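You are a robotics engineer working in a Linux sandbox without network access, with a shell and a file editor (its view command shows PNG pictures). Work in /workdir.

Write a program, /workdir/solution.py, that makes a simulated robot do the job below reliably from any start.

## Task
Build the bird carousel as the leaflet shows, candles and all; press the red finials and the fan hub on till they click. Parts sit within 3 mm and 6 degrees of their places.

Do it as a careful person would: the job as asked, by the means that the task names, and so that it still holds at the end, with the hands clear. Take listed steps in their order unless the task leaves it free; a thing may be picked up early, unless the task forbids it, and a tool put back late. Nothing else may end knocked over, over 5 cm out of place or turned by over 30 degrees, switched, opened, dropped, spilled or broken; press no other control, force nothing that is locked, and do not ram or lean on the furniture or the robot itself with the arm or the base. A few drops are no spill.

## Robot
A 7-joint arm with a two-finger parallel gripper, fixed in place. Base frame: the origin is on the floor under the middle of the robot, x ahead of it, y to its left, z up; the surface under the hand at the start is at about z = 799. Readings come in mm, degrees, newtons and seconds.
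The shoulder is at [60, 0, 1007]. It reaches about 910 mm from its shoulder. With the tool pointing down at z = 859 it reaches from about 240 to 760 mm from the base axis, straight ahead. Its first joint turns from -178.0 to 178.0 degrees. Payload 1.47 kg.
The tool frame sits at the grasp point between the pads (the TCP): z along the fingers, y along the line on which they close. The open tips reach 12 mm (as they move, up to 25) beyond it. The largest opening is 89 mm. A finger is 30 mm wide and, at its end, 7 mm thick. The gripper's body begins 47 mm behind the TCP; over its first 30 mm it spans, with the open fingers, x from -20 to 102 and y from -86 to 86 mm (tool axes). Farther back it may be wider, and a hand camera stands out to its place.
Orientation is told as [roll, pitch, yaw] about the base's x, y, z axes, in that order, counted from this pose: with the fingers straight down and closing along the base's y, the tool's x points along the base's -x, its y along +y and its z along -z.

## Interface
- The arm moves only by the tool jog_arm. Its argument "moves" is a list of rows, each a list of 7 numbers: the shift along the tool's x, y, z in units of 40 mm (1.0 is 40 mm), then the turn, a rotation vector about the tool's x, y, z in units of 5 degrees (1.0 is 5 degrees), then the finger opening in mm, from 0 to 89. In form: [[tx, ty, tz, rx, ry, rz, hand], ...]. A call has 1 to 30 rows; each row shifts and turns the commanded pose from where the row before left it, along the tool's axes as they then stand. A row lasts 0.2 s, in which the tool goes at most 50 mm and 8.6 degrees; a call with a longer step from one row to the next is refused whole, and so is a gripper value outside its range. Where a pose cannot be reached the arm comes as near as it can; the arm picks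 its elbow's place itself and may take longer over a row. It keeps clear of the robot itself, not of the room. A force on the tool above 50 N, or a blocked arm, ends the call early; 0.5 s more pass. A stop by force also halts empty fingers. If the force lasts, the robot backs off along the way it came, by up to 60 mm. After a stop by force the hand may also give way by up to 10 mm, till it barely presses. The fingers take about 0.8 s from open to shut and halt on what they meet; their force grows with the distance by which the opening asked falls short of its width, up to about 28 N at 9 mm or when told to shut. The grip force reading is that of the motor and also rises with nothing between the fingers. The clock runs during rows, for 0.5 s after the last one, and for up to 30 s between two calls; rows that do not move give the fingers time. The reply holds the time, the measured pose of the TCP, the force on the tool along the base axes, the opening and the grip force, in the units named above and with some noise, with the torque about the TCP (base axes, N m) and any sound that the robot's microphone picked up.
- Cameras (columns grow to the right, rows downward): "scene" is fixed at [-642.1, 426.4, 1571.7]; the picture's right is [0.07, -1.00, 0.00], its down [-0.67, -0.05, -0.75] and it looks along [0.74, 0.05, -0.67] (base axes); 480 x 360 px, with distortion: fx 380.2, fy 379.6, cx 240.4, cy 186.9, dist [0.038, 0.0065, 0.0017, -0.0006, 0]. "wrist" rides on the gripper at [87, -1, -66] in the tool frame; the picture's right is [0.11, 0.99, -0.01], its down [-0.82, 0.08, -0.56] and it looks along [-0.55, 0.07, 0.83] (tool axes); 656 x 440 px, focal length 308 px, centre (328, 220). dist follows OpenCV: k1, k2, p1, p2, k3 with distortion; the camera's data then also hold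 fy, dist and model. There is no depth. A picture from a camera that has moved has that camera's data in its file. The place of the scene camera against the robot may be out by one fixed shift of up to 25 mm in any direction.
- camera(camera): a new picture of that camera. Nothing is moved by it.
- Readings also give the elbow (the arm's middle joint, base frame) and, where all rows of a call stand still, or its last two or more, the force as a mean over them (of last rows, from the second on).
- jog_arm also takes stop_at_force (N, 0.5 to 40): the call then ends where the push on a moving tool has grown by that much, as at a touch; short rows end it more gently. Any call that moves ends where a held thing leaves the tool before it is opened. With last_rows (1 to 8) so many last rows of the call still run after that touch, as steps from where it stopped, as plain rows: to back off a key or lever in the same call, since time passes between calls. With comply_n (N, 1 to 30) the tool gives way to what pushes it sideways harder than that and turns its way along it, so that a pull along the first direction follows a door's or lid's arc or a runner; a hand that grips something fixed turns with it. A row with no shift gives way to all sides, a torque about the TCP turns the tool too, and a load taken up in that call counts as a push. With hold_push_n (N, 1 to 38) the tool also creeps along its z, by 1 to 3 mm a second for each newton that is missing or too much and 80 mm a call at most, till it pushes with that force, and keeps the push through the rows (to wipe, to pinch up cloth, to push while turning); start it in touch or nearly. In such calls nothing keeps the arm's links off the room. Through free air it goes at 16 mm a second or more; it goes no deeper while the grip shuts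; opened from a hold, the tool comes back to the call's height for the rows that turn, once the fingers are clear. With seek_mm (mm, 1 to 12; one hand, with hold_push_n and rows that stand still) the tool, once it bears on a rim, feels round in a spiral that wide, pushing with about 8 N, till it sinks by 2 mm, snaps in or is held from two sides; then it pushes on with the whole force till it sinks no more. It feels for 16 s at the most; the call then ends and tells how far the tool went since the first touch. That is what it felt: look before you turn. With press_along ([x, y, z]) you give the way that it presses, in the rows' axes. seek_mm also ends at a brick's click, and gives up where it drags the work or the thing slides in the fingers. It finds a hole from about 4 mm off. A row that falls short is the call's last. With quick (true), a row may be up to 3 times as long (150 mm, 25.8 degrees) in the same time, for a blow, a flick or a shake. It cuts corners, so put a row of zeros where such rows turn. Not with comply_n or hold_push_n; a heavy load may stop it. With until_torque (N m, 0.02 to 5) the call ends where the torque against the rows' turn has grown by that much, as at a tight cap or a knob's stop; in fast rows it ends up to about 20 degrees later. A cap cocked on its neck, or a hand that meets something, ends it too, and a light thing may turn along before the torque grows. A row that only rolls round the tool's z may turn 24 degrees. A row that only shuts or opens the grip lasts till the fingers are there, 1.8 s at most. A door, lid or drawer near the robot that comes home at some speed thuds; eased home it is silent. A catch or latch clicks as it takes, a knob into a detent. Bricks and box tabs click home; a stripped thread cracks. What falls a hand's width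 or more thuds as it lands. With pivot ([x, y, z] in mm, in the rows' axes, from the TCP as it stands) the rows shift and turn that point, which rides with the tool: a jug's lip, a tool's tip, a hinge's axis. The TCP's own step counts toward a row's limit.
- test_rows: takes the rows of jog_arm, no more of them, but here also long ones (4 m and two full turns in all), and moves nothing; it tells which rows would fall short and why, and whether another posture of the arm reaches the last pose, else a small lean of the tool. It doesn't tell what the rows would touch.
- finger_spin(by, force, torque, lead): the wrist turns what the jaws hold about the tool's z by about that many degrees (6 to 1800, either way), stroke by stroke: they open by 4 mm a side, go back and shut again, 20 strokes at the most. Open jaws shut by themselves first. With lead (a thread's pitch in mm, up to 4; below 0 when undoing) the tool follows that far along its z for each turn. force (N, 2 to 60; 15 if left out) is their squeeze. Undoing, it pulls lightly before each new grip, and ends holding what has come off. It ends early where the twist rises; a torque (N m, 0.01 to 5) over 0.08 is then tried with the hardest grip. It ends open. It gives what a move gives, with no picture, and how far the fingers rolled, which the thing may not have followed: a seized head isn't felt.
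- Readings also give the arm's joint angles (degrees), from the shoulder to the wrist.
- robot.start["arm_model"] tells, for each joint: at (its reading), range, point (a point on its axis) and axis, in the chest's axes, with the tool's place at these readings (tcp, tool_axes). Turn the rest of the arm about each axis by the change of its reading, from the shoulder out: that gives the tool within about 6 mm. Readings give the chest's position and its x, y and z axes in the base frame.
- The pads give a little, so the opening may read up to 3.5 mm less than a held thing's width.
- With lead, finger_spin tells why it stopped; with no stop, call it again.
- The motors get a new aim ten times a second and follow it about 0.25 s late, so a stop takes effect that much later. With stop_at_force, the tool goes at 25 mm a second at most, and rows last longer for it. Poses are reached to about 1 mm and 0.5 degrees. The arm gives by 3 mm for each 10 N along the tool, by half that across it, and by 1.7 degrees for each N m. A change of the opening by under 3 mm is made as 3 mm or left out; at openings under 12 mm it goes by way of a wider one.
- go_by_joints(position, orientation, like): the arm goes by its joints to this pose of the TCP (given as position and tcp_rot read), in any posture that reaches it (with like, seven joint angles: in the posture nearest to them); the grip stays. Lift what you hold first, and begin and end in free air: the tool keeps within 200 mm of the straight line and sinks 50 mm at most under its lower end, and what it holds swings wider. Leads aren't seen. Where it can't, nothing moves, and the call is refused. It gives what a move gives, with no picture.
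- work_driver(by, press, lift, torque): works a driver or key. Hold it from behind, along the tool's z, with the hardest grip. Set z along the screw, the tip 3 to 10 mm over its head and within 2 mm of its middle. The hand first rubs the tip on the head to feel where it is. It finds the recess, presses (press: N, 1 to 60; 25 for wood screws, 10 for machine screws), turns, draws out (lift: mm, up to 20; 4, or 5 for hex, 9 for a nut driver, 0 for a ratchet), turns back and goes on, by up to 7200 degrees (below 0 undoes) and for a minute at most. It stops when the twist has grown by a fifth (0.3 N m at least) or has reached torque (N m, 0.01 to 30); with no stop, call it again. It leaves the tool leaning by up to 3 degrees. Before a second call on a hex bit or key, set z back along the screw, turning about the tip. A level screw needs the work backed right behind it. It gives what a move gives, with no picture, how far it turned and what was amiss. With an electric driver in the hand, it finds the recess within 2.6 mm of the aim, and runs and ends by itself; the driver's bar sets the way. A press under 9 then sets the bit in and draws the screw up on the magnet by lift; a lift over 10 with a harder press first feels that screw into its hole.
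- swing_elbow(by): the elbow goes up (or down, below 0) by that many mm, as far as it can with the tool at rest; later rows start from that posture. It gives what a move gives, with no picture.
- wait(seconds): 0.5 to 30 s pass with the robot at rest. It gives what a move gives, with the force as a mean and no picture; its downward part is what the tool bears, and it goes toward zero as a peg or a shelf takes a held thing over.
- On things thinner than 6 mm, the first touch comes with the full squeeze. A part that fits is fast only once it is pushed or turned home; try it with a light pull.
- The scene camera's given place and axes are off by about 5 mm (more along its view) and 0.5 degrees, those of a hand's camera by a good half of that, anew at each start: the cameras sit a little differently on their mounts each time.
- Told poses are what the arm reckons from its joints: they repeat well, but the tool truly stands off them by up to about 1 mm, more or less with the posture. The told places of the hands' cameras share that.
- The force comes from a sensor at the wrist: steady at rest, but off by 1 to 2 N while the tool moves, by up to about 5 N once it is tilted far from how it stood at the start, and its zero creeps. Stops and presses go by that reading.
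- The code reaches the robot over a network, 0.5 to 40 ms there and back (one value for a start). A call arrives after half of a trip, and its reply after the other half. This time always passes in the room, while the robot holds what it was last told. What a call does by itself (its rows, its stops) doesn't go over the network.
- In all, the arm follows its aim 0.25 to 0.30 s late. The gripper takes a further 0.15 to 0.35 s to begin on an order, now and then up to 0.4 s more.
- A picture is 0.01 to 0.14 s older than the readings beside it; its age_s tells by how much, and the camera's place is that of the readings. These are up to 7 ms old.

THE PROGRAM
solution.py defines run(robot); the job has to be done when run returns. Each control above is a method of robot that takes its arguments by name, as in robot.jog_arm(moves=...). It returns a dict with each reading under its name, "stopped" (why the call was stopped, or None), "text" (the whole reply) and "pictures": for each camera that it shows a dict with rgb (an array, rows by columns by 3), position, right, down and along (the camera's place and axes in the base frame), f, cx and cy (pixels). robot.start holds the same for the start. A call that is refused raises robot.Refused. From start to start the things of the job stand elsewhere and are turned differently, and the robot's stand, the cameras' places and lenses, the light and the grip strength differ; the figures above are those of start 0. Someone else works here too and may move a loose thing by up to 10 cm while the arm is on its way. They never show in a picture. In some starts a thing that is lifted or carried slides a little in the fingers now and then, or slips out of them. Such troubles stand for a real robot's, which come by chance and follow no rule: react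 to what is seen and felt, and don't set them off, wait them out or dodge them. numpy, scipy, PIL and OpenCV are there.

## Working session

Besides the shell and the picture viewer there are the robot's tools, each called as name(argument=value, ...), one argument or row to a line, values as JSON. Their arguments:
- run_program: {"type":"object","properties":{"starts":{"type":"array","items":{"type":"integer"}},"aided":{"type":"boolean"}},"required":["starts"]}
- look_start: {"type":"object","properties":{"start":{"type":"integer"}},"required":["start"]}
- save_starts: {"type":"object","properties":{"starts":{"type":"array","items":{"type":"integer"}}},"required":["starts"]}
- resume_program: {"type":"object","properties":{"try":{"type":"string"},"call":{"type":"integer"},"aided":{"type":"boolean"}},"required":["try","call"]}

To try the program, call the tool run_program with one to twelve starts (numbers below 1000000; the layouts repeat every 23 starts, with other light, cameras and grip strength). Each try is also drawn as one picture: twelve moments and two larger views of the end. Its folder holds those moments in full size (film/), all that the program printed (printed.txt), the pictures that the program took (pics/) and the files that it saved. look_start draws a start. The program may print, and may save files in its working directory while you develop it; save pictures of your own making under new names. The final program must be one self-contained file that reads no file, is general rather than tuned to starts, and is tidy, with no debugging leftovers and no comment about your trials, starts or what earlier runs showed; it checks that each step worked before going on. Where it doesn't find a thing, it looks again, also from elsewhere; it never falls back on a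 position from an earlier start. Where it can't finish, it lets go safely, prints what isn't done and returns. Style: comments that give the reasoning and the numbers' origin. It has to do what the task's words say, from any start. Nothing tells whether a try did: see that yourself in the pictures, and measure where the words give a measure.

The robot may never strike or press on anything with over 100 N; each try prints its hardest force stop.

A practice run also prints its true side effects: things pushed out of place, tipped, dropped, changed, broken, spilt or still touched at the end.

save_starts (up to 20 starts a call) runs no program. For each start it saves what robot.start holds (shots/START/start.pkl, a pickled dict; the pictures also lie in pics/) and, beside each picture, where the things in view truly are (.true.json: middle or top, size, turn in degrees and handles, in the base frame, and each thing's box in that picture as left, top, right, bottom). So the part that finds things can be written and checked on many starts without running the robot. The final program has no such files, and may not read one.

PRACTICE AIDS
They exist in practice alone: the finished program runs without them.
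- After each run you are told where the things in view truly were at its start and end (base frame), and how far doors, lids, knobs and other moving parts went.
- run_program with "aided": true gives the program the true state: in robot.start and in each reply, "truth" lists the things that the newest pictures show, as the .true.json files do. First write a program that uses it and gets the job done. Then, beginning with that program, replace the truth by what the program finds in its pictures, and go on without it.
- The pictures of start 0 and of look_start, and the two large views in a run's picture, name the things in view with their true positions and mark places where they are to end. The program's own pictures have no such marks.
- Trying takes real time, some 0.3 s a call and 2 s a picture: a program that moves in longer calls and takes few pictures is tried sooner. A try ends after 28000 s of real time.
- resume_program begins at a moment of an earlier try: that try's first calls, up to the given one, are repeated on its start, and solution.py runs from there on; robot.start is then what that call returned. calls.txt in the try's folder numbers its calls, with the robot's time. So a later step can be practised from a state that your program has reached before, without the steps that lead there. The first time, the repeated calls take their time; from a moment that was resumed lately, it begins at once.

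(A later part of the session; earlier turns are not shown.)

```bash
cd /workdir && wc -l src/*.py dev/* && cat src/a_geom.py src/b_kit.py
```

```text
   219 src/a_geom.py
   140 src/b_kit.py
   265 src/c_vision.py
   214 src/d_find.py
   153 src/e_arm.py
   192 src/f_plan.py
   257 src/g_bench.py
   251 src/h_job.py
     3 dev/build.sh
    41 dev/common.py
     9 dev/crops.py
     4 dev/ed.py
    81 dev/hooks.py
     5 dev/ims.py
    24 dev/kin0.py
     3 dev/lg.sh
    43 dev/lib0.py
    27 dev/m_base.py
    51 dev/m_parts.py
    28 dev/m_parts2.py
    66 dev/measure.py
     4 dev/mk.sh
    17 dev/mont.py
    12 dev/t_clutter.py
    25 dev/t_find.py
    28 dev/t_plan.py
     5 dev/t_plan0.py
    23 dev/thaw.py
    14 dev/x_lib.py
     6 dev/x_run.py
     8 dev/x_survey.py
  2218 total
import collections
import functools
import itertools

import cv2
import numpy as np
from scipy import ndimage
from scipy.spatial import ConvexHull, cKDTree
from scipy.spatial.transform import Rotation

X, Y, Z = np.eye(3)


# ---------------------------------------------------------------------------------------------
# Poses (4 x 4 matrices; millimetres and degrees)
# ---------------------------------------------------------------------------------------------

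def norm(v):
    return np.linalg.norm(v, axis=-1)


def unit(v):
    v = np.asarray(v, float)
    return v / np.maximum(norm(v), 1e-12)[..., None]


def pose(rotation=np.eye(3), position=(0, 0, 0)):
    T = np.eye(4)
    T[:3, :3], T[:3, 3] = rotation, position
    return T


def shift(v):
    return pose(position=v)


def spin(vector):
    """The pose that turns by a rotation vector in radians."""
    return pose(cv2.Rodrigues(np.array(vector, float))[0])


def turn(axis, degrees):
    return spin(unit(axis) * np.radians(degrees))


def about(point, T):
    """The motion T, made about `point` instead of the origin."""
    return shift(point) @ T @ shift(-np.asarray(point))


def inv(T):
    return pose(T[:3, :3].T, -T[:3, :3].T @ T[:3, 3])


def apply(T, points):
    return np.asarray(points) @ T[:3, :3].T + T[:3, 3]


def rotvec(T):
    return Rotation.from_matrix(T[:3, :3]).as_rotvec()


def angle(a, b):
    return np.degrees(np.arccos(np.clip(np.sum(unit(a) * unit(b), -1), -1, 1)))


def heading(degrees):
    return np.array([np.cos(np.radians(degrees)), np.sin(np.radians(degrees)), 0.0])


def bearing(v):
    return np.degrees(np.arctan2(v[1], v[0]))


def wrap(degrees, period=360):
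    return (degrees + period / 2) % period - period / 2


def frame(z, x, position=(0, 0, 0)):
    """The pose with its z along `z` and its x as near to `x` as can be."""
    z = unit(z)
    y = unit(np.cross(z, x))
    return pose(np.column_stack([np.cross(y, z), y, z]), position)


def swing(a, b):
    """The least turn that takes direction a to direction b."""
    return turn(np.cross(a, b), angle(a, b))


def apart(A, B):
    """Distance and angle between two poses."""
    return norm(A[:3, 3] - B[:3, 3]), np.degrees(norm(rotvec(inv(A) @ B)))


def cheapest(options):
    """The item of the (cost, item) pair with the least cost."""
    return min(options, key=lambda option: option[0])[1]


def between(A, B, t):
    T = A @ spin(rotvec(inv(A) @ B) * t)
    T[:3, 3] = A[:3, 3] + t * (B[:3, 3] - A[:3, 3])
    return T


# ---------------------------------------------------------------------------------------------
# Shapes
# ---------------------------------------------------------------------------------------------

def loft(rings):
    """Corners and triangles of the closed solid through rings that run anticlockwise."""
    rings = np.asarray(rings, float)
    count, n = rings.shape[:2]
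    i, j = np.arange(n), (np.arange(n) + 1) % n
    last = (count - 1) * n
    faces = [np.c_[np.full(n, count * n), j, i], np.c_[np.full(n, count * n + 1), last + i, last + j]]
    for k in range(0, last, n):
        faces += [np.c_[k + i, k + j, k + n + j], np.c_[k + i, k + n + j, k + n + i]]
    return np.vstack([*rings, rings[0].mean(0), rings[-1].mean(0)]), np.vstack(faces)


def lathe(profile, at=(0, 0, 0), sides=20):
    """A turned solid from its (radius, height) pairs, bottom first."""
    circle = np.array([heading(360 * k / sides) for k in range(sides)])
    circle /= 1 - (np.pi / sides) ** 2 / 3      # the polygon's mean radius is then the circle's
    return loft([circle * r + Z * z + at for r, z in profile])


def prism(outline, low, high, T=np.eye(4)):
    return loft([apply(T, [(x, y, z) for x, y in outline]) for z in (low, high)])


def block(low, high, T=np.eye(4)):
    (x0, y0, z0), (x1, y1, z1) = low, high
    return prism([(x0, y0), (x1, y0), (x1, y1), (x0, y1)], z0, z1, T)


class Shape:
    """A triangle mesh that can tell which of its edges a camera sees."""

    def __init__(self, solids, scale=1.0):
        starts = np.cumsum([0] + [len(corners) for corners, _ in solids])
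        self.corners = np.vstack([corners for corners, _ in solids]) * scale
        self.faces = np.vstack([faces + k for (_, faces), k in zip(solids, starts)])
        a, b, c = self.corners[self.faces.T]
        cross = np.cross(b - a, c - a)
        self.normals, self.areas = unit(cross), norm(cross) / 2
        self.offsets = np.sum(self.normals * a, 1)
        # The solids are closed, so after sorting each edge comes twice in a row, once per face.
        edges = np.sort(self.faces[:, [0, 1, 1, 2, 2, 0]].reshape(-1, 2), 1)
        order = np.lexsort(edges.T)
        self.edges, self.sides = edges[order[::2]], order.reshape(-1, 2) // 3
        self.sharp = angle(*self.normals[self.sides.T]) > 55
        self.low, self.high = self.corners.min(0), self.corners.max(0)
        self.middle = (self.low + self.high) / 2
        self.radius = norm(self.corners - self.middle).max()

    def skin(self, spacing):
        """Points spread evenly over the surface, and their normals."""
        total = np.cumsum(self.areas)
        face = np.searchsorted(total, np.arange(spacing ** 2 / 2, total[-1], spacing ** 2))
        weights = np.random.default_rng(0).dirichlet((1, 1, 1), len(face))
        return np.einsum('nk,nkj->nj', weights, self.corners[self.faces[face]]), self.normals[face]

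    def points(self):
        """The surface as a cloud of points, for telling what comes near it."""
        cell = 2.5 if self.areas.sum() < 20000 else 4
        points = np.vstack([self.corners, self.skin(cell / 2.5)[0]])
        return points[np.unique(np.round(points / cell), axis=0, return_index=True)[1]]

    def topple(self, downs):
        """Let go on a table with each of these directions down: (direction down at rest, mm of fall)."""
        volumes = self.areas * self.offsets
        centroid = volumes @ self.corners[self.faces].sum(1) / 4 / volumes.sum()
        corners = self.corners[ConvexHull(self.corners).vertices] - centroid
        heights = np.max(downs @ corners.T, 1)
        for _ in range(1500):
            # It tips a little about its lowest corner, whichever that is by now.
            lowest = corners[np.argmax(downs @ corners.T, 1)]
            downs = unit(downs - 0.03 / self.radius * (lowest - np.sum(lowest * downs, 1, keepdims=True) * downs))
        return downs, heights - np.max(downs @ corners.T, 1)

    def hides(self, eye, points, slack=0.7):
        """Which points lie behind the shape as seen from `eye` (all in the shape's frame)."""
        hidden = np.zeros(len(points), bool)
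        rays = unit(points - eye)
        near = np.flatnonzero(norm(np.cross(self.middle - eye, rays)) < self.radius)
        if len(near):
            height = self.normals @ eye - self.offsets
            front = np.flatnonzero(height > 0)
            a, b, c = self.corners[self.faces[front].T] - eye
            r = rays[near]
            i, j = np.nonzero((r @ np.cross(a, b).T <= 0) & (r @ np.cross(b, c).T <= 0)
                              & (r @ np.cross(c, a).T <= 0))
            i, j = near[i], front[j]
            depth = height[j] / np.maximum(-np.sum(rays[i] * self.normals[j], 1), 1e-9)
            hidden[i[depth < norm(points[i] - eye) - slack]] = True
        return hidden

    def outline(self, eye, spacing, creases=True):
        """Points on the edges seen from `eye`: (edge, share along it, point, outward, on the rim)."""
        front = (self.normals @ eye > self.offsets)[self.sides]
        rim = front[:, 0] != front[:, 1]
        seen = np.flatnonzero(rim | (self.sharp & front[:, 0] & creases))
        a, b = self.corners[self.edges[seen].T]
        across = np.cross(b - a, unit(a - eye))
        length = norm(across)
        total = np.cumsum(length)
        marks = np.arange(spacing / 2, total[-1] if len(seen) else 0, spacing)
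        k = np.searchsorted(total, marks)
        share = 1 - (total[k] - marks) / length[k]
        points = a[k] + share[:, None] * (b - a)[k]
        outward = unit(across[k])
        outward[np.sum(outward * self.normals[self.sides[seen[k]]].sum(1), 1) < 0] *= -1
        # A hair outside the edge, so that its own faces do not count as hiding it.
        keep = ~self.hides(eye, points + 0.05 * outward)
        return seen[k][keep], share[keep], points[keep], outward[keep], rim[seen[k]][keep]


# ---------------------------------------------------------------------------------------------
# The kit. Sizes are those of a mid-sized kit, from outlines fitted to close-up pictures; a kit
# differs from them by one common factor, which is measured on the base. Each part's z points up
# in the finished carousel. Pegs have about 0.4 mm of play a side in their holes.
# ---------------------------------------------------------------------------------------------

PLATE_TOP, SOCKET_TOP = 18.0, 31.0              # above the base's underside
CUPS = [66 * heading(a) for a in (50, 130, 230, 310)]
SOCKETS = [64 * X, -64 * X]                     # the bridge's end holes are as far apart
DISC_TOP, PIN_TOP, COLLAR_TOP, SPINDLE_TOP = 24.0, 32.0, 139.0, 151.3   # above the turntable's foot
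PINS = [29 * Y, -29 * Y]
PILLAR_FOOT, PILLAR_SHOULDER, PILLAR_TOP = 12.0, 107.0, 127.0
BRIDGE_TOP, HUB_TOP, FINIAL_TOP, VANE_PEG = 11.0, 18.0, 25.0, 13.3
HUB_HOLE = 16.0                                 # radius at which the six square holes lie
RACK_TOP, BOARD_TOP = 17.0, 19.0                # the boards that hold the candles and the vanes


def ring(radius, at):
    """The rim of a hole in a flat face, as a disc without thickness."""
    return lathe([(radius, -0.01), (radius, 0.01)], at, 14)


def base_solids():
    def tube(outer, inner, at):
        return [lathe([(outer, PLATE_TOP), (outer, SOCKET_TOP)], at, 14), ring(inner, at + SOCKET_TOP * Z)]

    solids = [lathe([(83.7, 0), (85.7, 2.5), (85.7, 12.8), (81.7, PLATE_TOP)], sides=56)]
    solids += tube(7.5, 3.2, 0 * X)
    for at in SOCKETS:
        solids += tube(8.5, 4.2, at)
    for at in CUPS:
        solids += tube(8.8, 6.7, at) + [ring(13.4, at + (PLATE_TOP + 0.7) * Z)]
    return solids


def turntable_solids():
    shaft = [(7.8, DISC_TOP), (5.3, 31.6), (5.3, 58.5), (7.4, 66.8), (7.4, 81), (4, 88.3), (2.95, 88.3),
             (2.95, 136.2), (3.7, 136.2), (3.7, COLLAR_TOP), (2.95, COLLAR_TOP), (2.95, 150), (1.8, SPINDLE_TOP)]
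    return [lathe([(2.8, 0), (2.8, 15.8)], sides=10), lathe([(41.8, 15.8), (41.8, DISC_TOP)], sides=40),
            lathe(shaft, sides=12)] + [lathe([(1.9, DISC_TOP), (1.9, PIN_TOP)], at, 8) for at in PINS]


def bird_solids():
    # Elliptic sections from tail to beak: x, bottom, top, half width.
    sections = [(-20.9, 25.9, 28.2, 2.9), (-16, 21.9, 28.2, 4.2), (-10, 17.8, 28.2, 5.9), (-4, 14.9, 29.7, 7.8),
                (2, 14.1, 31.5, 8.4), (7, 16.1, 34.2, 7.2), (11, 20, 38.8, 5.8), (15, 31.3, 38.8, 3.6),
                (18, 33.7, 37.6, 2.5), (22.1, 34.5, 35.6, 0.6)]
    circle = [heading(a) for a in range(0, 360, 30)]
    body = [[(x, w * c, (low + high + (high - low) * s) / 2) for c, s, _ in circle] for x, low, high, w in sections]
    return [loft(body), lathe([(7.9, 0), (7.9, 13.9)], sides=16)]


def candle_solids():
    return [lathe([(5.4, 0), (6.4, 1), (6.4, 51.5), (2.4, 57.5)], sides=16)]


def pillar_solids():
    return [lathe([(2.8, 0), (3.8, 1), (3.8, PILLAR_FOOT), (7.9, PILLAR_FOOT), (7.9, 22.4), (6.7, 27), (7.9, 31.8),
                   (7.9, 87.5), (6.7, 92), (7.9, 96.8), (7.9, PILLAR_SHOULDER), (3.8, PILLAR_SHOULDER),
                   (3.8, 126), (2.8, PILLAR_TOP)], sides=14)]


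def bridge_solids():
    holes = [ring(4.5, at + z * Z) for at in (*SOCKETS, 0 * X) for z in (0, BRIDGE_TOP)]
    return [block((-79, -11, 0), (79, 11, BRIDGE_TOP))] + holes


def finial_solids():
    return [lathe([(9.4, 0), (9.35, 6), (9, 15.5), (6, 20), (0.4, FINIAL_TOP)]), ring(4.2, 0 * Z)]


def hub_solids():
    low, high = (HUB_HOLE - 3.2, -3.2, HUB_TOP - 0.01), (HUB_HOLE + 3.2, 3.2, HUB_TOP + 0.01)
    holes = [block(low, high, turn(Z, 60 * k)) for k in range(6)]
    return [lathe([(24, 0), (24, HUB_TOP)], sides=32), ring(3.3, 0 * Z)] + holes


def vane_solids():
    """The origin is where the peg leaves the stem; the blade lies along x, pitched by 30 degrees."""
    half = [(32.3, 7.1), (60, 18.1), (67.5, 20), (70.3, 19.2), (72, 16.9), (74.1, 13), (76.8, 7), (78, 2)]
    blade = prism([(x, -y) for x, y in half] + half[::-1], -1, 1, shift(6.2 * Z) @ turn(X, 30))
    return [block((-4.1, -4.85, 0), (35.8, 4.85, 12.3)), block((-2.8, -2.8, -VANE_PEG), (2.8, 2.8, 0)), blade]


SOLIDS = {'base': base_solids(), 'turntable': turntable_solids(), 'bird': bird_solids(),
          'candle': candle_solids(), 'pillar': pillar_solids(), 'bridge': bridge_solids(),
          'finial': finial_solids(), 'hub': hub_solids(), 'vane': vane_solids(),
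          'rack': [block((-112.5, -42, 0), (112.5, 42, RACK_TOP))],
          'board': [block((-100, -56, 0), (100, 56, BOARD_TOP))]}


class Body:
    """A rigid thing of known shape, and where it is believed to be."""

    def __init__(self, kind, shape, T):
        self.kind, self.shape, self.pose = kind, shape, T
        self.parent = None      # the body that it has been built onto

    @property
    def middle(self):
        return apply(self.pose, self.shape.middle)

    @property
    def points(self):
        return apply(self.pose, self.shape.points)

    def moved(self, T):
        return Body(self.kind, self.shape, T)

    def hides(self, eye, points):
        back = inv(self.pose)
        return self.shape.hides(apply(back, eye), apply(back, points))


# ---------------------------------------------------------------------------------------------
# The hand, in the tool frame. Sizes are from the robot's description and its own pictures.
# ---------------------------------------------------------------------------------------------

WIDE_OPEN = 89


def tip_reach(opening):
    """How far the fingertips stand beyond the TCP; they swing on an arc (felt against a table)."""
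    return float(np.interp(opening, (0, 8, 15, 30, 50, 70, 89), (24.3, 25, 25.2, 24.8, 22.8, 18.7, 12.4)))


def finger_boxes(opening):
    """(low, high) corners of one finger's plate, the rib on its back, its knuckle and its links."""
    g, tip = opening / 2, tip_reach(opening)
    return [((-15, g, tip - 41), (15, g + 7.2, tip)), ((-8, g + 7, tip - 41), (8, g + 12, tip - 12)),
            ((-15, g + 1, tip - 60), (15, g + 24, tip - 38)), ((-19, 0, -80), (19, g + 42, tip - 56))]


def hand_boxes(opening, load=None):
    """Low and high corners of a finger, the camera, the gripper's housing, the wrist and a carried load."""
    rest = [((0, -24, -100), (108, 24, -47)), ((-20, -50, -80), (20, 50, -47)),
            ((-42, -58, -150), (60, 58, -75)), ((-48, -48, -290), (48, 48, -150))]
    return np.array(finger_boxes(opening) + rest + ([load] if load else []), np.float32).swapaxes(0, 1)
```

```bash
cd /workdir && cat src/c_vision.py src/d_find.py
```

```text
# ---------------------------------------------------------------------------------------------
# Seeing: known shapes are laid over the edges in the hand camera's pictures
# ---------------------------------------------------------------------------------------------

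def told_camera(picture):
    axes = np.column_stack([picture['right'], picture['down'], picture['along']])
    return pose(Rotation.from_matrix(axes).as_matrix(), picture['position'])


def nudge(x):
    """A small motion: three shifts and a rotation vector in degrees."""
    return shift(x[:3]) @ spin(np.radians(x[3:6]))


def sample(image, pixels, how=cv2.INTER_LINEAR):
    return cv2.remap(image, pixels.astype(np.float32), None, how, borderMode=cv2.BORDER_REPLICATE)


class View:
    """A picture of the hand camera; `mount_error` takes the told camera pose to the true one."""

    def __init__(self, picture, tool, opening, mount_error=np.eye(4), held=None):
        self.told, self.tool = told_camera(picture), tool
        self.focal = picture['f']
        self.centre = np.array([picture['cx'], picture['cy']]) - 0.5
        rgb = picture['rgb'].astype(np.float32) / 255
        self.size = np.array(rgb.shape[1::-1])
        self.lab = cv2.GaussianBlur(cv2.cvtColor(rgb, cv2.COLOR_RGB2Lab), (0, 0), 0.7)
        self.light = cv2.GaussianBlur(cv2.pow(rgb, 2.2), (0, 0), 0.6)
        self.fingers = [block(*box, turn(Z, side)) for box in finger_boxes(opening) for side in (0, 180)]
        self.in_front = [Body('fingers', Shape(self.fingers), tool)] + ([held] if held else [])
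        self.correct(mount_error)

    def correct(self, mount_error):
        self.pose = self.told @ mount_error
        self.eye, self.back = self.pose[:3, 3], inv(self.pose)
        covered = np.zeros(self.lab.shape[:2], np.uint8)
        for corners, _ in self.fingers:
            self.paint(covered, apply(self.tool, corners), 1)
        # 1 where the picture shows the room, 0 on the fingers and (by replication) beyond its border.
        self.clear = 1 - cv2.dilate(covered, np.ones((15, 15)))
        self.clear[[0, -1]] = self.clear[:, [0, -1]] = 0

    def project(self, points):
        p = apply(self.back, points)
        return p[..., :2] / np.maximum(p[..., 2:], 1) * self.focal + self.centre

    def paint(self, image, points, value):
        corners = np.clip(self.project(points), -5000, 5000).astype(np.int32)
        cv2.fillConvexPoly(image, cv2.convexHull(corners), value)

    def inside(self, pixels, margin=3):
        return np.all((pixels > margin) & (pixels < self.size - 1 - margin), -1)

    def cells(self, pixels):
        u, v = np.moveaxis(np.clip(pixels + 0.5, 0, self.size - 1).astype(int), -1, 0)
        return v, u

    def shows(self, points):
        return self.clear[self.cells(self.project(points))] > 0

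    def grain(self, point):
        """Millimetres per pixel at a point."""
        return max(apply(self.back, point)[2], 50) / self.focal

    def contour(self, body, others=None, step=2.5, creases=True):
        """The body's visible edge points, a step of pixels apart: (points, outward, weights), body frame."""
        grain = self.grain(body.middle)
        _, _, points, outward, rim = body.shape.outline(apply(inv(body.pose), self.eye), step * grain, creases)
        world = apply(body.pose, points)
        keep = self.inside(self.project(world))
        if others is not None:
            # Points right beside something in front are dropped too: its edge would pass for theirs.
            aside = 2.5 * grain * outward @ body.pose[:3, :3].T
            for other in (*self.in_front, *others):
                k = np.flatnonzero(keep)
                probes = np.vstack([world[k], world[k] + aside[k]])
                keep[k] = ~other.hides(self.eye, probes).reshape(2, -1).any(0)
        return points[keep], outward[keep], np.where(rim[keep], 1.0, 0.4)

    def traces(self, T, points, outward):
        """Contour points at pose T: their places, their pixels and the contour's normals in the picture."""
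        world = apply(T, points)
        return world, self.project(world), unit((outward @ (self.back @ T)[:3, :3].T)[:, :2])

    def slopes(self, world, pixels, normals):
        """Pixels that each point moves along its normal for a millimetre along each base axis."""
        depth = apply(self.back, world)[:, 2:]
        along = -np.sum(normals * (pixels - self.centre), 1)
        return np.c_[normals * self.focal, along] / np.maximum(depth, 1) @ self.back[:3, :3]

    def edges_near(self, pixels, normals, reach):
        """Offset along each normal to the likeliest edge, and how clear that edge is (0 to 1)."""
        steps = np.arange(-int(2 * reach) - 2, int(2 * reach) + 2.1, 0.5)
        lines = pixels[:, None] + steps[:, None] * normals[:, None]
        sideways = normals[:, None, ::-1] * (-1, 1)

        def contrast(image):
            profile = sum(sample(image, lines + k * sideways, cv2.INTER_CUBIC) for k in (-1.2, 0, 1.2)) / 3
            return norm(profile[:, 2:] - profile[:, :-2])

        seen, steps, rows = contrast(self.lab), steps[1:-1], np.arange(len(pixels))
        peaks = seen[:, 1:-1] * (seen[:, 1:-1] >= np.maximum(seen[:, 2:], seen[:, :-2]))
        clarity = np.clip((peaks - 1) / 4, 0, 1)        # wood grain and noise stay near 1 Lab unit a pixel
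        best = np.argmax(clarity * np.exp(-steps[1:-1] ** 2 / (2 * reach ** 2)), 1)
        clarity, best = clarity[rows, best], best + 1
        # A lens blurs light, not gamma-coded values: only in linear light is an edge where it truly is.
        linear = contrast(self.light)
        for _ in range(2):
            best = np.clip(best + np.argmax([linear[rows, best + k] for k in (-1, 0, 1)], 0) - 1, 1, len(steps) - 2)
        a, b, c = (linear[rows, best + k] for k in (-1, 0, 1))
        return steps[best] + np.clip(0.25 * (a - c) / np.minimum(a - 2 * b + c, -1e-9), -0.5, 0.5), clarity

    def ridges(self):
        """For eight directions, how clearly an edge across it passes near each pixel (0 to 255)."""
        gx, gy = (cv2.Sobel(self.lab, -1, k, 1 - k, scale=1 / 8) for k in (1, 0))
        xx, xy, yy = (cv2.GaussianBlur(cv2.transform(g, np.ones((1, 3))), (0, 0), 0.7)
                      for g in (gx * gx, gx * gy, gy * gy))
        across = [np.sqrt(np.abs(c * c * xx + 2 * c * s * xy + s * s * yy))
                  for c, s, _ in (heading(22.5 * k).tolist() for k in range(8))]
        maps = [np.clip((across[k] - across[k - 4] - 0.7) * 80, 0, 255).astype(np.uint8) for k in range(8)]
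        return np.array([cv2.GaussianBlur(cv2.dilate(m, np.ones((3, 3))), (0, 0), 1) for m in maps])

    def stencil(self, body):
        """A few dozen pixels on the body's contour, and the direction of each for `ridges`."""
        step = max(2.0, body.shape.radius / self.grain(body.middle) / 10)
        _, pixels, normals = self.traces(body.pose, *self.contour(body, None, step, False)[:2])
        return pixels, np.round(bearing(normals.T) / 22.5).astype(int) % 8


class Chart(View):
    """Pictures laid together on a level plane, as if seen from far above."""

    CELL = 2.0

    def __init__(self, views, middle, radius):
        far = 1e5
        self.pose = frame(-Z, X, middle + far * Z)
        self.eye, self.back, self.focal = self.pose[:3, 3], inv(self.pose), far / self.CELL
        half = int(radius / self.CELL)
        self.centre, self.size = np.full(2, half), np.full(2, 2 * half + 1)
        self.plane = np.array([X * self.CELL, -Y * self.CELL, middle + half * self.CELL * (Y - X)])
        self.views = views
        total, weights = 0, 1e-12
        for view in views:
            # The most nearly upright view of each spot is least wrong for things off the plane.
            du, dv = np.float32((np.arange(self.size[0]) - self.project(view.eye)[:, None]) * self.CELL / 100)
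            weight = self.lay(view, view.clear) * cv2.pow(1 + du ** 2 + dv[:, None] ** 2, -4)
            total, weights = total + self.lay(view, view.lab) * weight[..., None], weights + weight
        self.lab, self.clear = total / weights[..., None], np.uint8(weights > 1e-11)

    def places(self, u, v):
        return np.stack([u, v, np.ones_like(u)], -1) @ self.plane

    def lay(self, view, image):
        """An image of the view's, as it falls on the chart's plane."""
        rays = self.plane @ view.back[:3, :3].T + np.outer(Z, view.back[:3, 3])
        lens = np.array([view.focal * X, view.focal * Y, [*view.centre, 1]])
        return cv2.warpPerspective(image, (rays @ lens).T, tuple(self.size.tolist()),
                                   flags=cv2.INTER_LINEAR | cv2.WARP_INVERSE_MAP)

    def agreement(self, bounds, width):
        """0 to 1: how far the views agree that a patch of this width has a colour within the bounds."""
        votes = sum(self.lay(view, np.float32(coloured(view.lab, bounds) * view.clear)) for view in self.views)
        share = votes / (sum(self.lay(view, view.clear) for view in self.views) + np.float32(0.3))
        return np.minimum(1.7 * cv2.blur(share, (1 + 2 * int(width / 2 / self.CELL),) * 2), 1)

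    def scan(self, body):
        """Share of the contour on edges, with the body's middle moved to each pixel in turn."""
        pixels, directions = self.stencil(body)
        n = self.size[0]
        total = np.zeros((n, n), np.uint16)
        for (u, v), k in zip(np.round(pixels - self.project(body.middle)).astype(int), directions):
            total[max(-v, 0):n - v, max(-u, 0):n - u] += self.ridges[k, max(v, 0):n + v, max(u, 0):n + u]
        return total / np.float32(255 * len(pixels))


def sweep(body, views, offsets):
    """Share of the body's contour that lies on edges, for each of many small shifts of the body."""
    hits, count = np.zeros(len(offsets)), np.zeros(len(offsets))
    for view in views:
        pixels, directions = view.stencil(body)
        cells = view.cells(pixels + (view.project(body.middle + offsets) - view.project(body.middle))[:, None])
        clear = view.clear[cells]
        hits += np.sum(view.ridges[(directions, *cells)] * clear, 1) / 255
        count += clear.sum(1)
    return hits / (count + 5)


def lattice(radius, step, heights=(0,)):
    ticks = np.arange(-int(radius / step), int(radius / step) + 1) * step
    offsets = np.array(list(itertools.product(ticks, ticks, heights)), float)
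    return offsets[norm(offsets[:, :2]) <= radius]


def fit(body, views, others, slack, axes=None, reaches=(5, 3, 2, 1.3, 1, 1), start=None):
    """Pull the body's contour onto the edges. Returns the pose and the share of contour that matched.

    `slack` tells how far the pose may be off (mm, degrees) along and about `axes`; by default these
    are the base's axes at the body's middle. The search narrows through `reaches` (pixels).
    """
    axes = shift(body.middle) if axes is None else axes
    stiffness = 1 / np.maximum(np.array(slack, float), 1e-3) ** 2
    T, match = body.pose if start is None else start, 0.0
    for reach in reaches:
        moved = inv(axes) @ T @ inv(body.pose) @ axes
        pivot = (axes @ moved)[:3, 3]
        rows, gaps, weights, possible = [], [], [], 8.0
        for view in views:
            points, outward, weight = view.contour(body.moved(T), others)
            if len(points) < 4:
                continue
            world, pixels, normals = view.traces(T, points, outward)
            gap, clarity = view.edges_near(pixels, normals, reach)
            slope = view.slopes(world, pixels, normals)
            rows.append(np.c_[slope @ axes[:3, :3], np.radians(np.cross(world - pivot, slope)) @ axes[:3, :3]])
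            gaps.append(gap)
            weights.append(weight * clarity)
            possible += weight.sum()
        if not rows:
            return T, 0.0
        J, gap, weight = np.vstack(rows), np.concatenate(gaps), np.concatenate(weights)
        so_far = np.r_[moved[:3, 3], np.degrees(rotvec(moved))]
        x = np.zeros(6)
        for _ in range(3):
            # Neighbouring points err alike, so each counts as if it were only good to `reach` pixels.
            w = weight / (1 + (2 * (gap - J @ x) / reach) ** 2) / reach ** 2
            x = np.linalg.solve(J.T @ (J * w[:, None]) + np.diag(stiffness), J.T @ (w * gap) - stiffness * so_far)
        here = pose(axes[:3, :3], pivot)
        T = here @ nudge(x) @ inv(here) @ T
        match = np.sum(weight * np.exp(-(gap - J @ x) ** 2)) / possible
    return T, match


def calibrate(T, scale, views):
    """Fit the base's pose, the kit's scale and the camera's mounting error to views from all round it."""
    error = np.zeros(6)
    # The camera's told place is good to 3 mm and 0.3 degrees; the base lies flat.
    stiffness = 1 / np.array([20, 20, 20, 20, 0.1, 3, 3, 3, 0.3, 0.3, 0.3]) ** 2
    for reach in (8, 7, 6, 5, 4, 3, 3, 2, 2, 1.5, 1, 1, 1):
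        base = Body('base', Shape(SOLIDS['base'], scale), T)
        rows, gaps, weights, possible = [], [], [], 0
        for view in views:
            view.correct(nudge(error))
            points, outward, weight = view.contour(base, [])
            world, pixels, normals = view.traces(T, points, outward)
            gap, clarity = view.edges_near(pixels, normals, reach)
            slope, arm, R = view.slopes(world, pixels, normals), world - T[:3, 3], view.pose[:3, :3]
            rows.append(np.c_[slope, np.radians(np.cross(arm, slope)[:, 2]), np.sum(arm * slope, 1),
                              -slope @ R, -np.radians(np.cross(world - view.eye, slope)) @ R])
            gaps.append(gap)
            # The plate's rounded rim shows differently in each light; the sockets' rims are crisp.
            weights.append(weight * clarity * np.where((norm(points[:, :2]) > 80.5 * scale) & (reach < 3), 0.05, 1))
            possible += weight.sum()
        J, gap, weight = np.vstack(rows), np.concatenate(gaps), np.concatenate(weights)
        x = np.zeros(11)
        for _ in range(3):
            w = weight / (1 + (2 * (gap - J @ x) / reach) ** 2) / reach ** 2
            x = np.linalg.solve(J.T @ (J * w[:, None]) + np.diag(stiffness),
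                                J.T @ (w * gap) - stiffness * np.r_[np.zeros(5), error])
        T, scale, error = shift(x[:3]) @ T @ turn(Z, x[3]), scale * (1 + x[4]), error + x[5:]
    return T, scale, nudge(error), np.sum(weight * np.exp(-(gap - J @ x) ** 2)) / possible


# ---------------------------------------------------------------------------------------------
# Finding things
# ---------------------------------------------------------------------------------------------

# Wide bounds on lightness, hue and saturation (Lab). Colours shift with the light and the camera,
# and the table may share them, so they only rule places out; the edges decide.
PALE = ((45, 48, 0.08), (101, 115, 0.54))
DARK = ((8, 5, 0.2), (58, 90, 1.1))
RED = ((15, 0, 0.58), (68, 52, 2))
BLUE = ((20, -120, 0.2), (80, -55, 1))
BROWN = ((25, 5, 0.2), (78, 95, 1))
COLOURS = {'base': DARK, 'turntable': PALE, 'bird': BLUE, 'candle': RED, 'pillar': DARK, 'bridge': PALE,
           'finial': RED, 'hub': DARK, 'vane': PALE, 'rack': BROWN, 'board': BROWN}


def coloured(lab, bounds):
    light, a, b = np.moveaxis(lab, -1, 0)
    tone = np.stack([light, bearing((a, b)), np.hypot(a, b) / (light + 16)], -1)
    return np.all((tone > bounds[0]) & (tone < bounds[1]), -1)


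def peaks(score, spacing, count):
    """(u, v) of the highest spots of a map, the highest first."""
    score = np.float32(score)
    for _ in range(count):
        _, best, _, (u, v) = cv2.minMaxLoc(score)
        if best > 0.2:
            yield u, v
            cv2.circle(score, (u, v), spacing, 0, -1)


def nearest_views(views, point, count):
    showing = [view for view in views if view.inside(view.project(point))]
    return sorted(showing, key=lambda view: norm(view.eye - point) + 200 * (not view.shows(point)))[:count]


def find_base(views, middle, radius):
    """A first guess at the base's pose and the kit's scale."""
    chart = Chart(views, middle + PLATE_TOP * Z, radius)
    dark = cv2.blur(np.float32(coloured(chart.lab, DARK)), (55, 55))
    discs = {scale: chart.scan(Body('base', Shape(SOLIDS['base'][:1], scale), shift(middle))) * dark
             for scale in np.arange(0.88, 1.14, 0.03)}
    guesses = []
    for u, v in peaks(np.max(list(discs.values()), 0), 30, 3):
        scale = max(discs, key=lambda k: discs[k][v, u])
        shape, place = Shape(SOLIDS['base'], scale), chart.places(u, v) - PLATE_TOP * Z
        near, offsets = nearest_views(views, place, 4), lattice(4, 2, range(-21, 22, 3))
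        for yaw in range(0, 180, 4):
            scores = sweep(Body('base', shape, shift(place) @ turn(Z, yaw)), near, offsets)
            guesses.append((scores.max(), shift(place + offsets[scores.argmax()]) @ turn(Z, yaw), scale))
    return max(guesses, key=lambda guess: guess[0])[1:]


# How each kind comes to rest: (turn from upright, height of its lowest point over the table, the
# turn about the vertical after which it looks the same again, or 0 if it is round).
UPRIGHT, LYING = np.eye(4), turn(Y, 90)
USUAL_RESTS = {
    'rack': [(UPRIGHT, 0, 180)], 'board': [(UPRIGHT, 0, 180)], 'base': [(UPRIGHT, 0, 180)],
    'turntable': [(UPRIGHT, 2, 0), (turn(Y, 22), 0, 360)],
    'pillar': [(UPRIGHT, 5, 0)], 'candle': [(UPRIGHT, 4, 0)], 'bird': [(UPRIGHT, 0, 360)],
    'bridge': [(UPRIGHT, 0, 180)], 'hub': [(UPRIGHT, 0, 60)], 'finial': [(LYING, 0, 360), (UPRIGHT, 0, 0)],
    'vane': [(UPRIGHT, BOARD_TOP - VANE_PEG, 360)] + [
        (turn(Y, pitch) @ turn(X, roll), 0, 360) for roll, pitch in ((-35, 12), (-80, -8), (90, -10), (131, 0), (168, 0))]}
FALLEN_RESTS = {
    'turntable': [(turn(Y, 107), 0, 360)], 'pillar': [(LYING, 0, 360)], 'candle': [(LYING, 0, 360)],
    'bird': [(turn(X, 90), 0, 360), (turn(X, -90), 0, 360)], 'bridge': [(turn(X, 90), 0, 180)],
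    'hub': [(turn(X, 180), 0, 0), (LYING, 0, 360)]}


def all_rests(kind):
    """The usual rests, and the ways a dropped part may lie on the table, a board or the base."""
    fallen = [rest for rest in USUAL_RESTS[kind] + FALLEN_RESTS.get(kind, []) if rest[1] == 0]
    return USUAL_RESTS[kind] + FALLEN_RESTS.get(kind, []) + [(tilt, PLATE_TOP, period) for tilt, _, period in fallen]


def set_down(shape, T, place):
    """The pose T, moved so that the shape's middle is over `place` and its lowest point level with it."""
    T = pose(T[:3, :3], -T[:3, :3] @ shape.middle)
    return shift(place - Z * apply(T, shape.corners)[:, 2].min()) @ T


def colour_share(body, views, others):
    """How much of the body's visible surface has a colour that its kind may have."""
    points, normals = body.shape.skin(np.sqrt(body.shape.areas.sum() / 150))
    points, normals = apply(body.pose, points), normals @ body.pose[:3, :3].T
    fitting = [np.zeros(2)]
    for view in views:
        seen = points[(angle(view.eye - points, normals) < 60) & view.shows(points)]
        for other in others:
            seen = seen[~other.hides(view.eye, seen)]
        fitting.append(coloured(view.lab[view.cells(view.project(seen))], COLOURS[body.kind]))
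    return np.concatenate(fitting).mean()


def overlap(a, b):
    """Whether two bodies claim the same room."""
    if norm(a.middle - b.middle) > a.shape.radius + b.shape.radius:
        return False
    return np.mean(cKDTree(b.points).query(a.points, distance_upper_bound=5)[0] < 5) > 0.4


class Atlas:
    """Charts of a round patch of the table at any height, made as they are needed."""

    def __init__(self, views, middle, radius):
        self.views, self.middle, self.radius, self.charts = views, middle, radius, {}

    def at(self, z):
        level = 6 * round((z - self.middle[2]) / 6)
        if level not in self.charts:
            self.charts[level] = Chart(self.views, self.middle + level * Z, self.radius + 130)
        return self.charts[level]


def search(kind, shape, rests, count, atlas, others):
    """The `count` likeliest (score, body) of a kind that rest on the atlas's patch, apart from `others`.

    Every rest and turn is tried at every spot of a chart; the best spots are then tried in the
    pictures themselves, and the best of those are fitted.
    """
    middle, flat = atlas.middle, atlas.at(atlas.middle[2])
    patch = norm(flat.places(*np.indices(flat.size)) - middle) < atlas.radius
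    guesses, maps = [], []
    for tilt, lift, period in rests:
        body = Body(kind, shape, set_down(shape, tilt, middle + lift * Z))
        chart = atlas.at(np.median(apply(body.pose, flat.contour(body, creases=False)[0])[:, 2]))
        width = min(shape.high[:2] - shape.low[:2]) / 3
        colour = chart.agreement(COLOURS[kind], width) * patch
        if shape.high[2] * tilt[2, 2] > 8 * width:      # a rod on end shows little from above
            colour *= atlas.at(body.middle[2]).agreement(COLOURS[kind], width)
        for yaw in np.linspace(0, period, 1 + int(np.radians(period) * max(shape.radius, 25) / 7), endpoint=False):
            guesses.append(body.moved(about(middle, turn(Z, yaw)) @ body.pose))
            maps.append(np.uint8(chart.scan(guesses[-1]) * colour * 255))
    maps, spots, offsets = np.array(maps), [], lattice(5, 1.6)
    for u, v in peaks(maps.max(0) / 255, 4 + int(min(shape.radius, 30) / 5), 12 + 3 * count):
        place = flat.places(u, v)
        views, trials = nearest_views(atlas.views, place, 4), []
        for k in np.argsort(255 - maps[:, v, u])[:3 * len(rests)]:
            body = guesses[k].moved(shift(place - middle) @ guesses[k].pose)
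            scores = sweep(body, views, offsets)
            trials.append((scores.max(), body.moved(shift(offsets[scores.argmax()]) @ body.pose)))
            if trials[0][0] < 0.35:
                break
        spots.append((sorted(trials, key=lambda trial: -trial[0])[:len(rests)], views))
    fitted, found = [], []
    for trials, views in sorted(spots, key=lambda spot: -spot[0][0][0])[:2 * count + 3]:
        for _, body in trials:
            lean = 10 if kind == 'vane' else 1          # a vane may lean on its board
            T, match = fit(body, views, others, (5, 5, lean, lean, lean, 15), reaches=(4, 3, 2, 1.5, 1))
            fitted.append((match * np.sqrt(colour_share(body.moved(T), views, others)), body.moved(T)))
    for score, body in sorted(fitted, key=lambda pair: -pair[0]):
        if not any(overlap(body, other) for other in others + [other for _, other in found]):
            found.append((score, body))
    return found[:count]


def find_table_edge(views, inland, outside):
    """A frame on the table's edge between two places, with its x pointing onto the table."""
    best = (0, None)
    distances, along = np.arange(90, norm(inland - outside), 2.0), np.arange(-450, 451, 20)
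    for yaw in bearing(inland - outside) + np.arange(-30, 30.1, 0.5):
        T = shift(inland) @ turn(Z, yaw)
        lines = apply(T, along[:, None] * Y - distances[:, None, None] * X)
        hits, count = 0, 20
        for view in views:
            cells = view.cells(view.project(lines))
            direction = round(bearing(view.back[:3, :3] @ T[:3, 0]) / 22.5) % 8
            hits += np.sum(view.ridges[direction][cells] * view.clear[cells], 1)
            count += view.clear[cells].sum(1)
        if max(hits / count) > best[0]:
            best = max(hits / count), T @ shift(-distances[np.argmax(hits / count)] * X)
    return best[1]


def bare_table(view, colour):
    """Which pixels show bare table: wide, smooth regions of the table's colour, in light or in shade."""
    lab = cv2.GaussianBlur(view.lab, (0, 0), 1.2)
    shade = (lab[..., 0] + 16) / (colour[0] + 16)
    tint = (lab[..., 1] + 1j * lab[..., 2]) / (colour[1] + 1j * colour[2]) / shade
    leeway = np.where(view.light[..., 0] > 0.93, 1.7, 1)       # overexposed red bends the colour
    alike = (abs(np.angle(tint, deg=True)) < 12 * leeway) & (abs(abs(tint) - 1) < 0.35 * leeway) & (shade > 0.5)
    slope = np.hypot(*(norm(cv2.Sobel(lab, -1, k, 1 - k, scale=1 / 8)) for k in (1, 0)))
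    smooth = cv2.erode(np.uint8(alike & (slope < 1.8)), np.ones((3, 3)))
    _, regions, stats, _ = cv2.connectedComponentsWithStats(smooth, connectivity=4)
    return (smooth * view.clear > 0) & (stats[regions, cv2.CC_STAT_AREA] > 2500)


def find_clutter(views, edge, known):
    """Points round whatever else stands on the table: the room that no sight of bare table passes through."""
    cell, top = 5, 280          # the leaflet's stand, the tallest thing about, is 250 mm high
    ground = apply(edge, np.arange(15, 750, cell)[:, None, None] * X + np.arange(-750, 750, cell)[:, None] * Y)
    colour = np.median(np.vstack([view.lab[view.cells(view.project(ground))][view.shows(ground)] for view in views]), 0)
    votes = []
    for view in views:
        telling = view.clear.copy()
        for body in known:
            view.paint(telling, apply(body.pose, body.shape.corners), 0)
        view.paint(telling, apply(edge, [(8, -2000, 0), (8, 2000, 0), (-2000, 0, 0)]), 0)
        # A sight of table outweighs three of something unknown; known things and the floor count a
        # little against clutter, and the shadows beside them not at all.
        votes.append(np.where(bare_table(view, colour), -3.2, cv2.erode(telling, np.ones((17, 17))))
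                     - 0.6 * (view.clear > telling))
    solid = np.zeros((*ground.shape[:2], top // cell), bool)
    standing = np.ones(ground.shape[:2], bool)
    for k in range(1, top // cell):
        total = sum(vote[view.cells(view.project(ground[standing] + k * cell * Z))] for view, vote in zip(views, votes))
        standing[standing] = total >= (0 if k > 1 else 0.5)
        solid[..., k] = ndimage.binary_opening(standing, np.ones((2, 2)))
    # Grain and stains give low specks; real things reach 20 mm somewhere.
    solid = ndimage.binary_propagation(solid & (np.arange(top // cell) * cell >= 20), mask=solid)
    i, j, k = np.nonzero(solid & ~ndimage.binary_erosion(solid))
    return ground[i, j] + np.outer(k * cell, Z)
```

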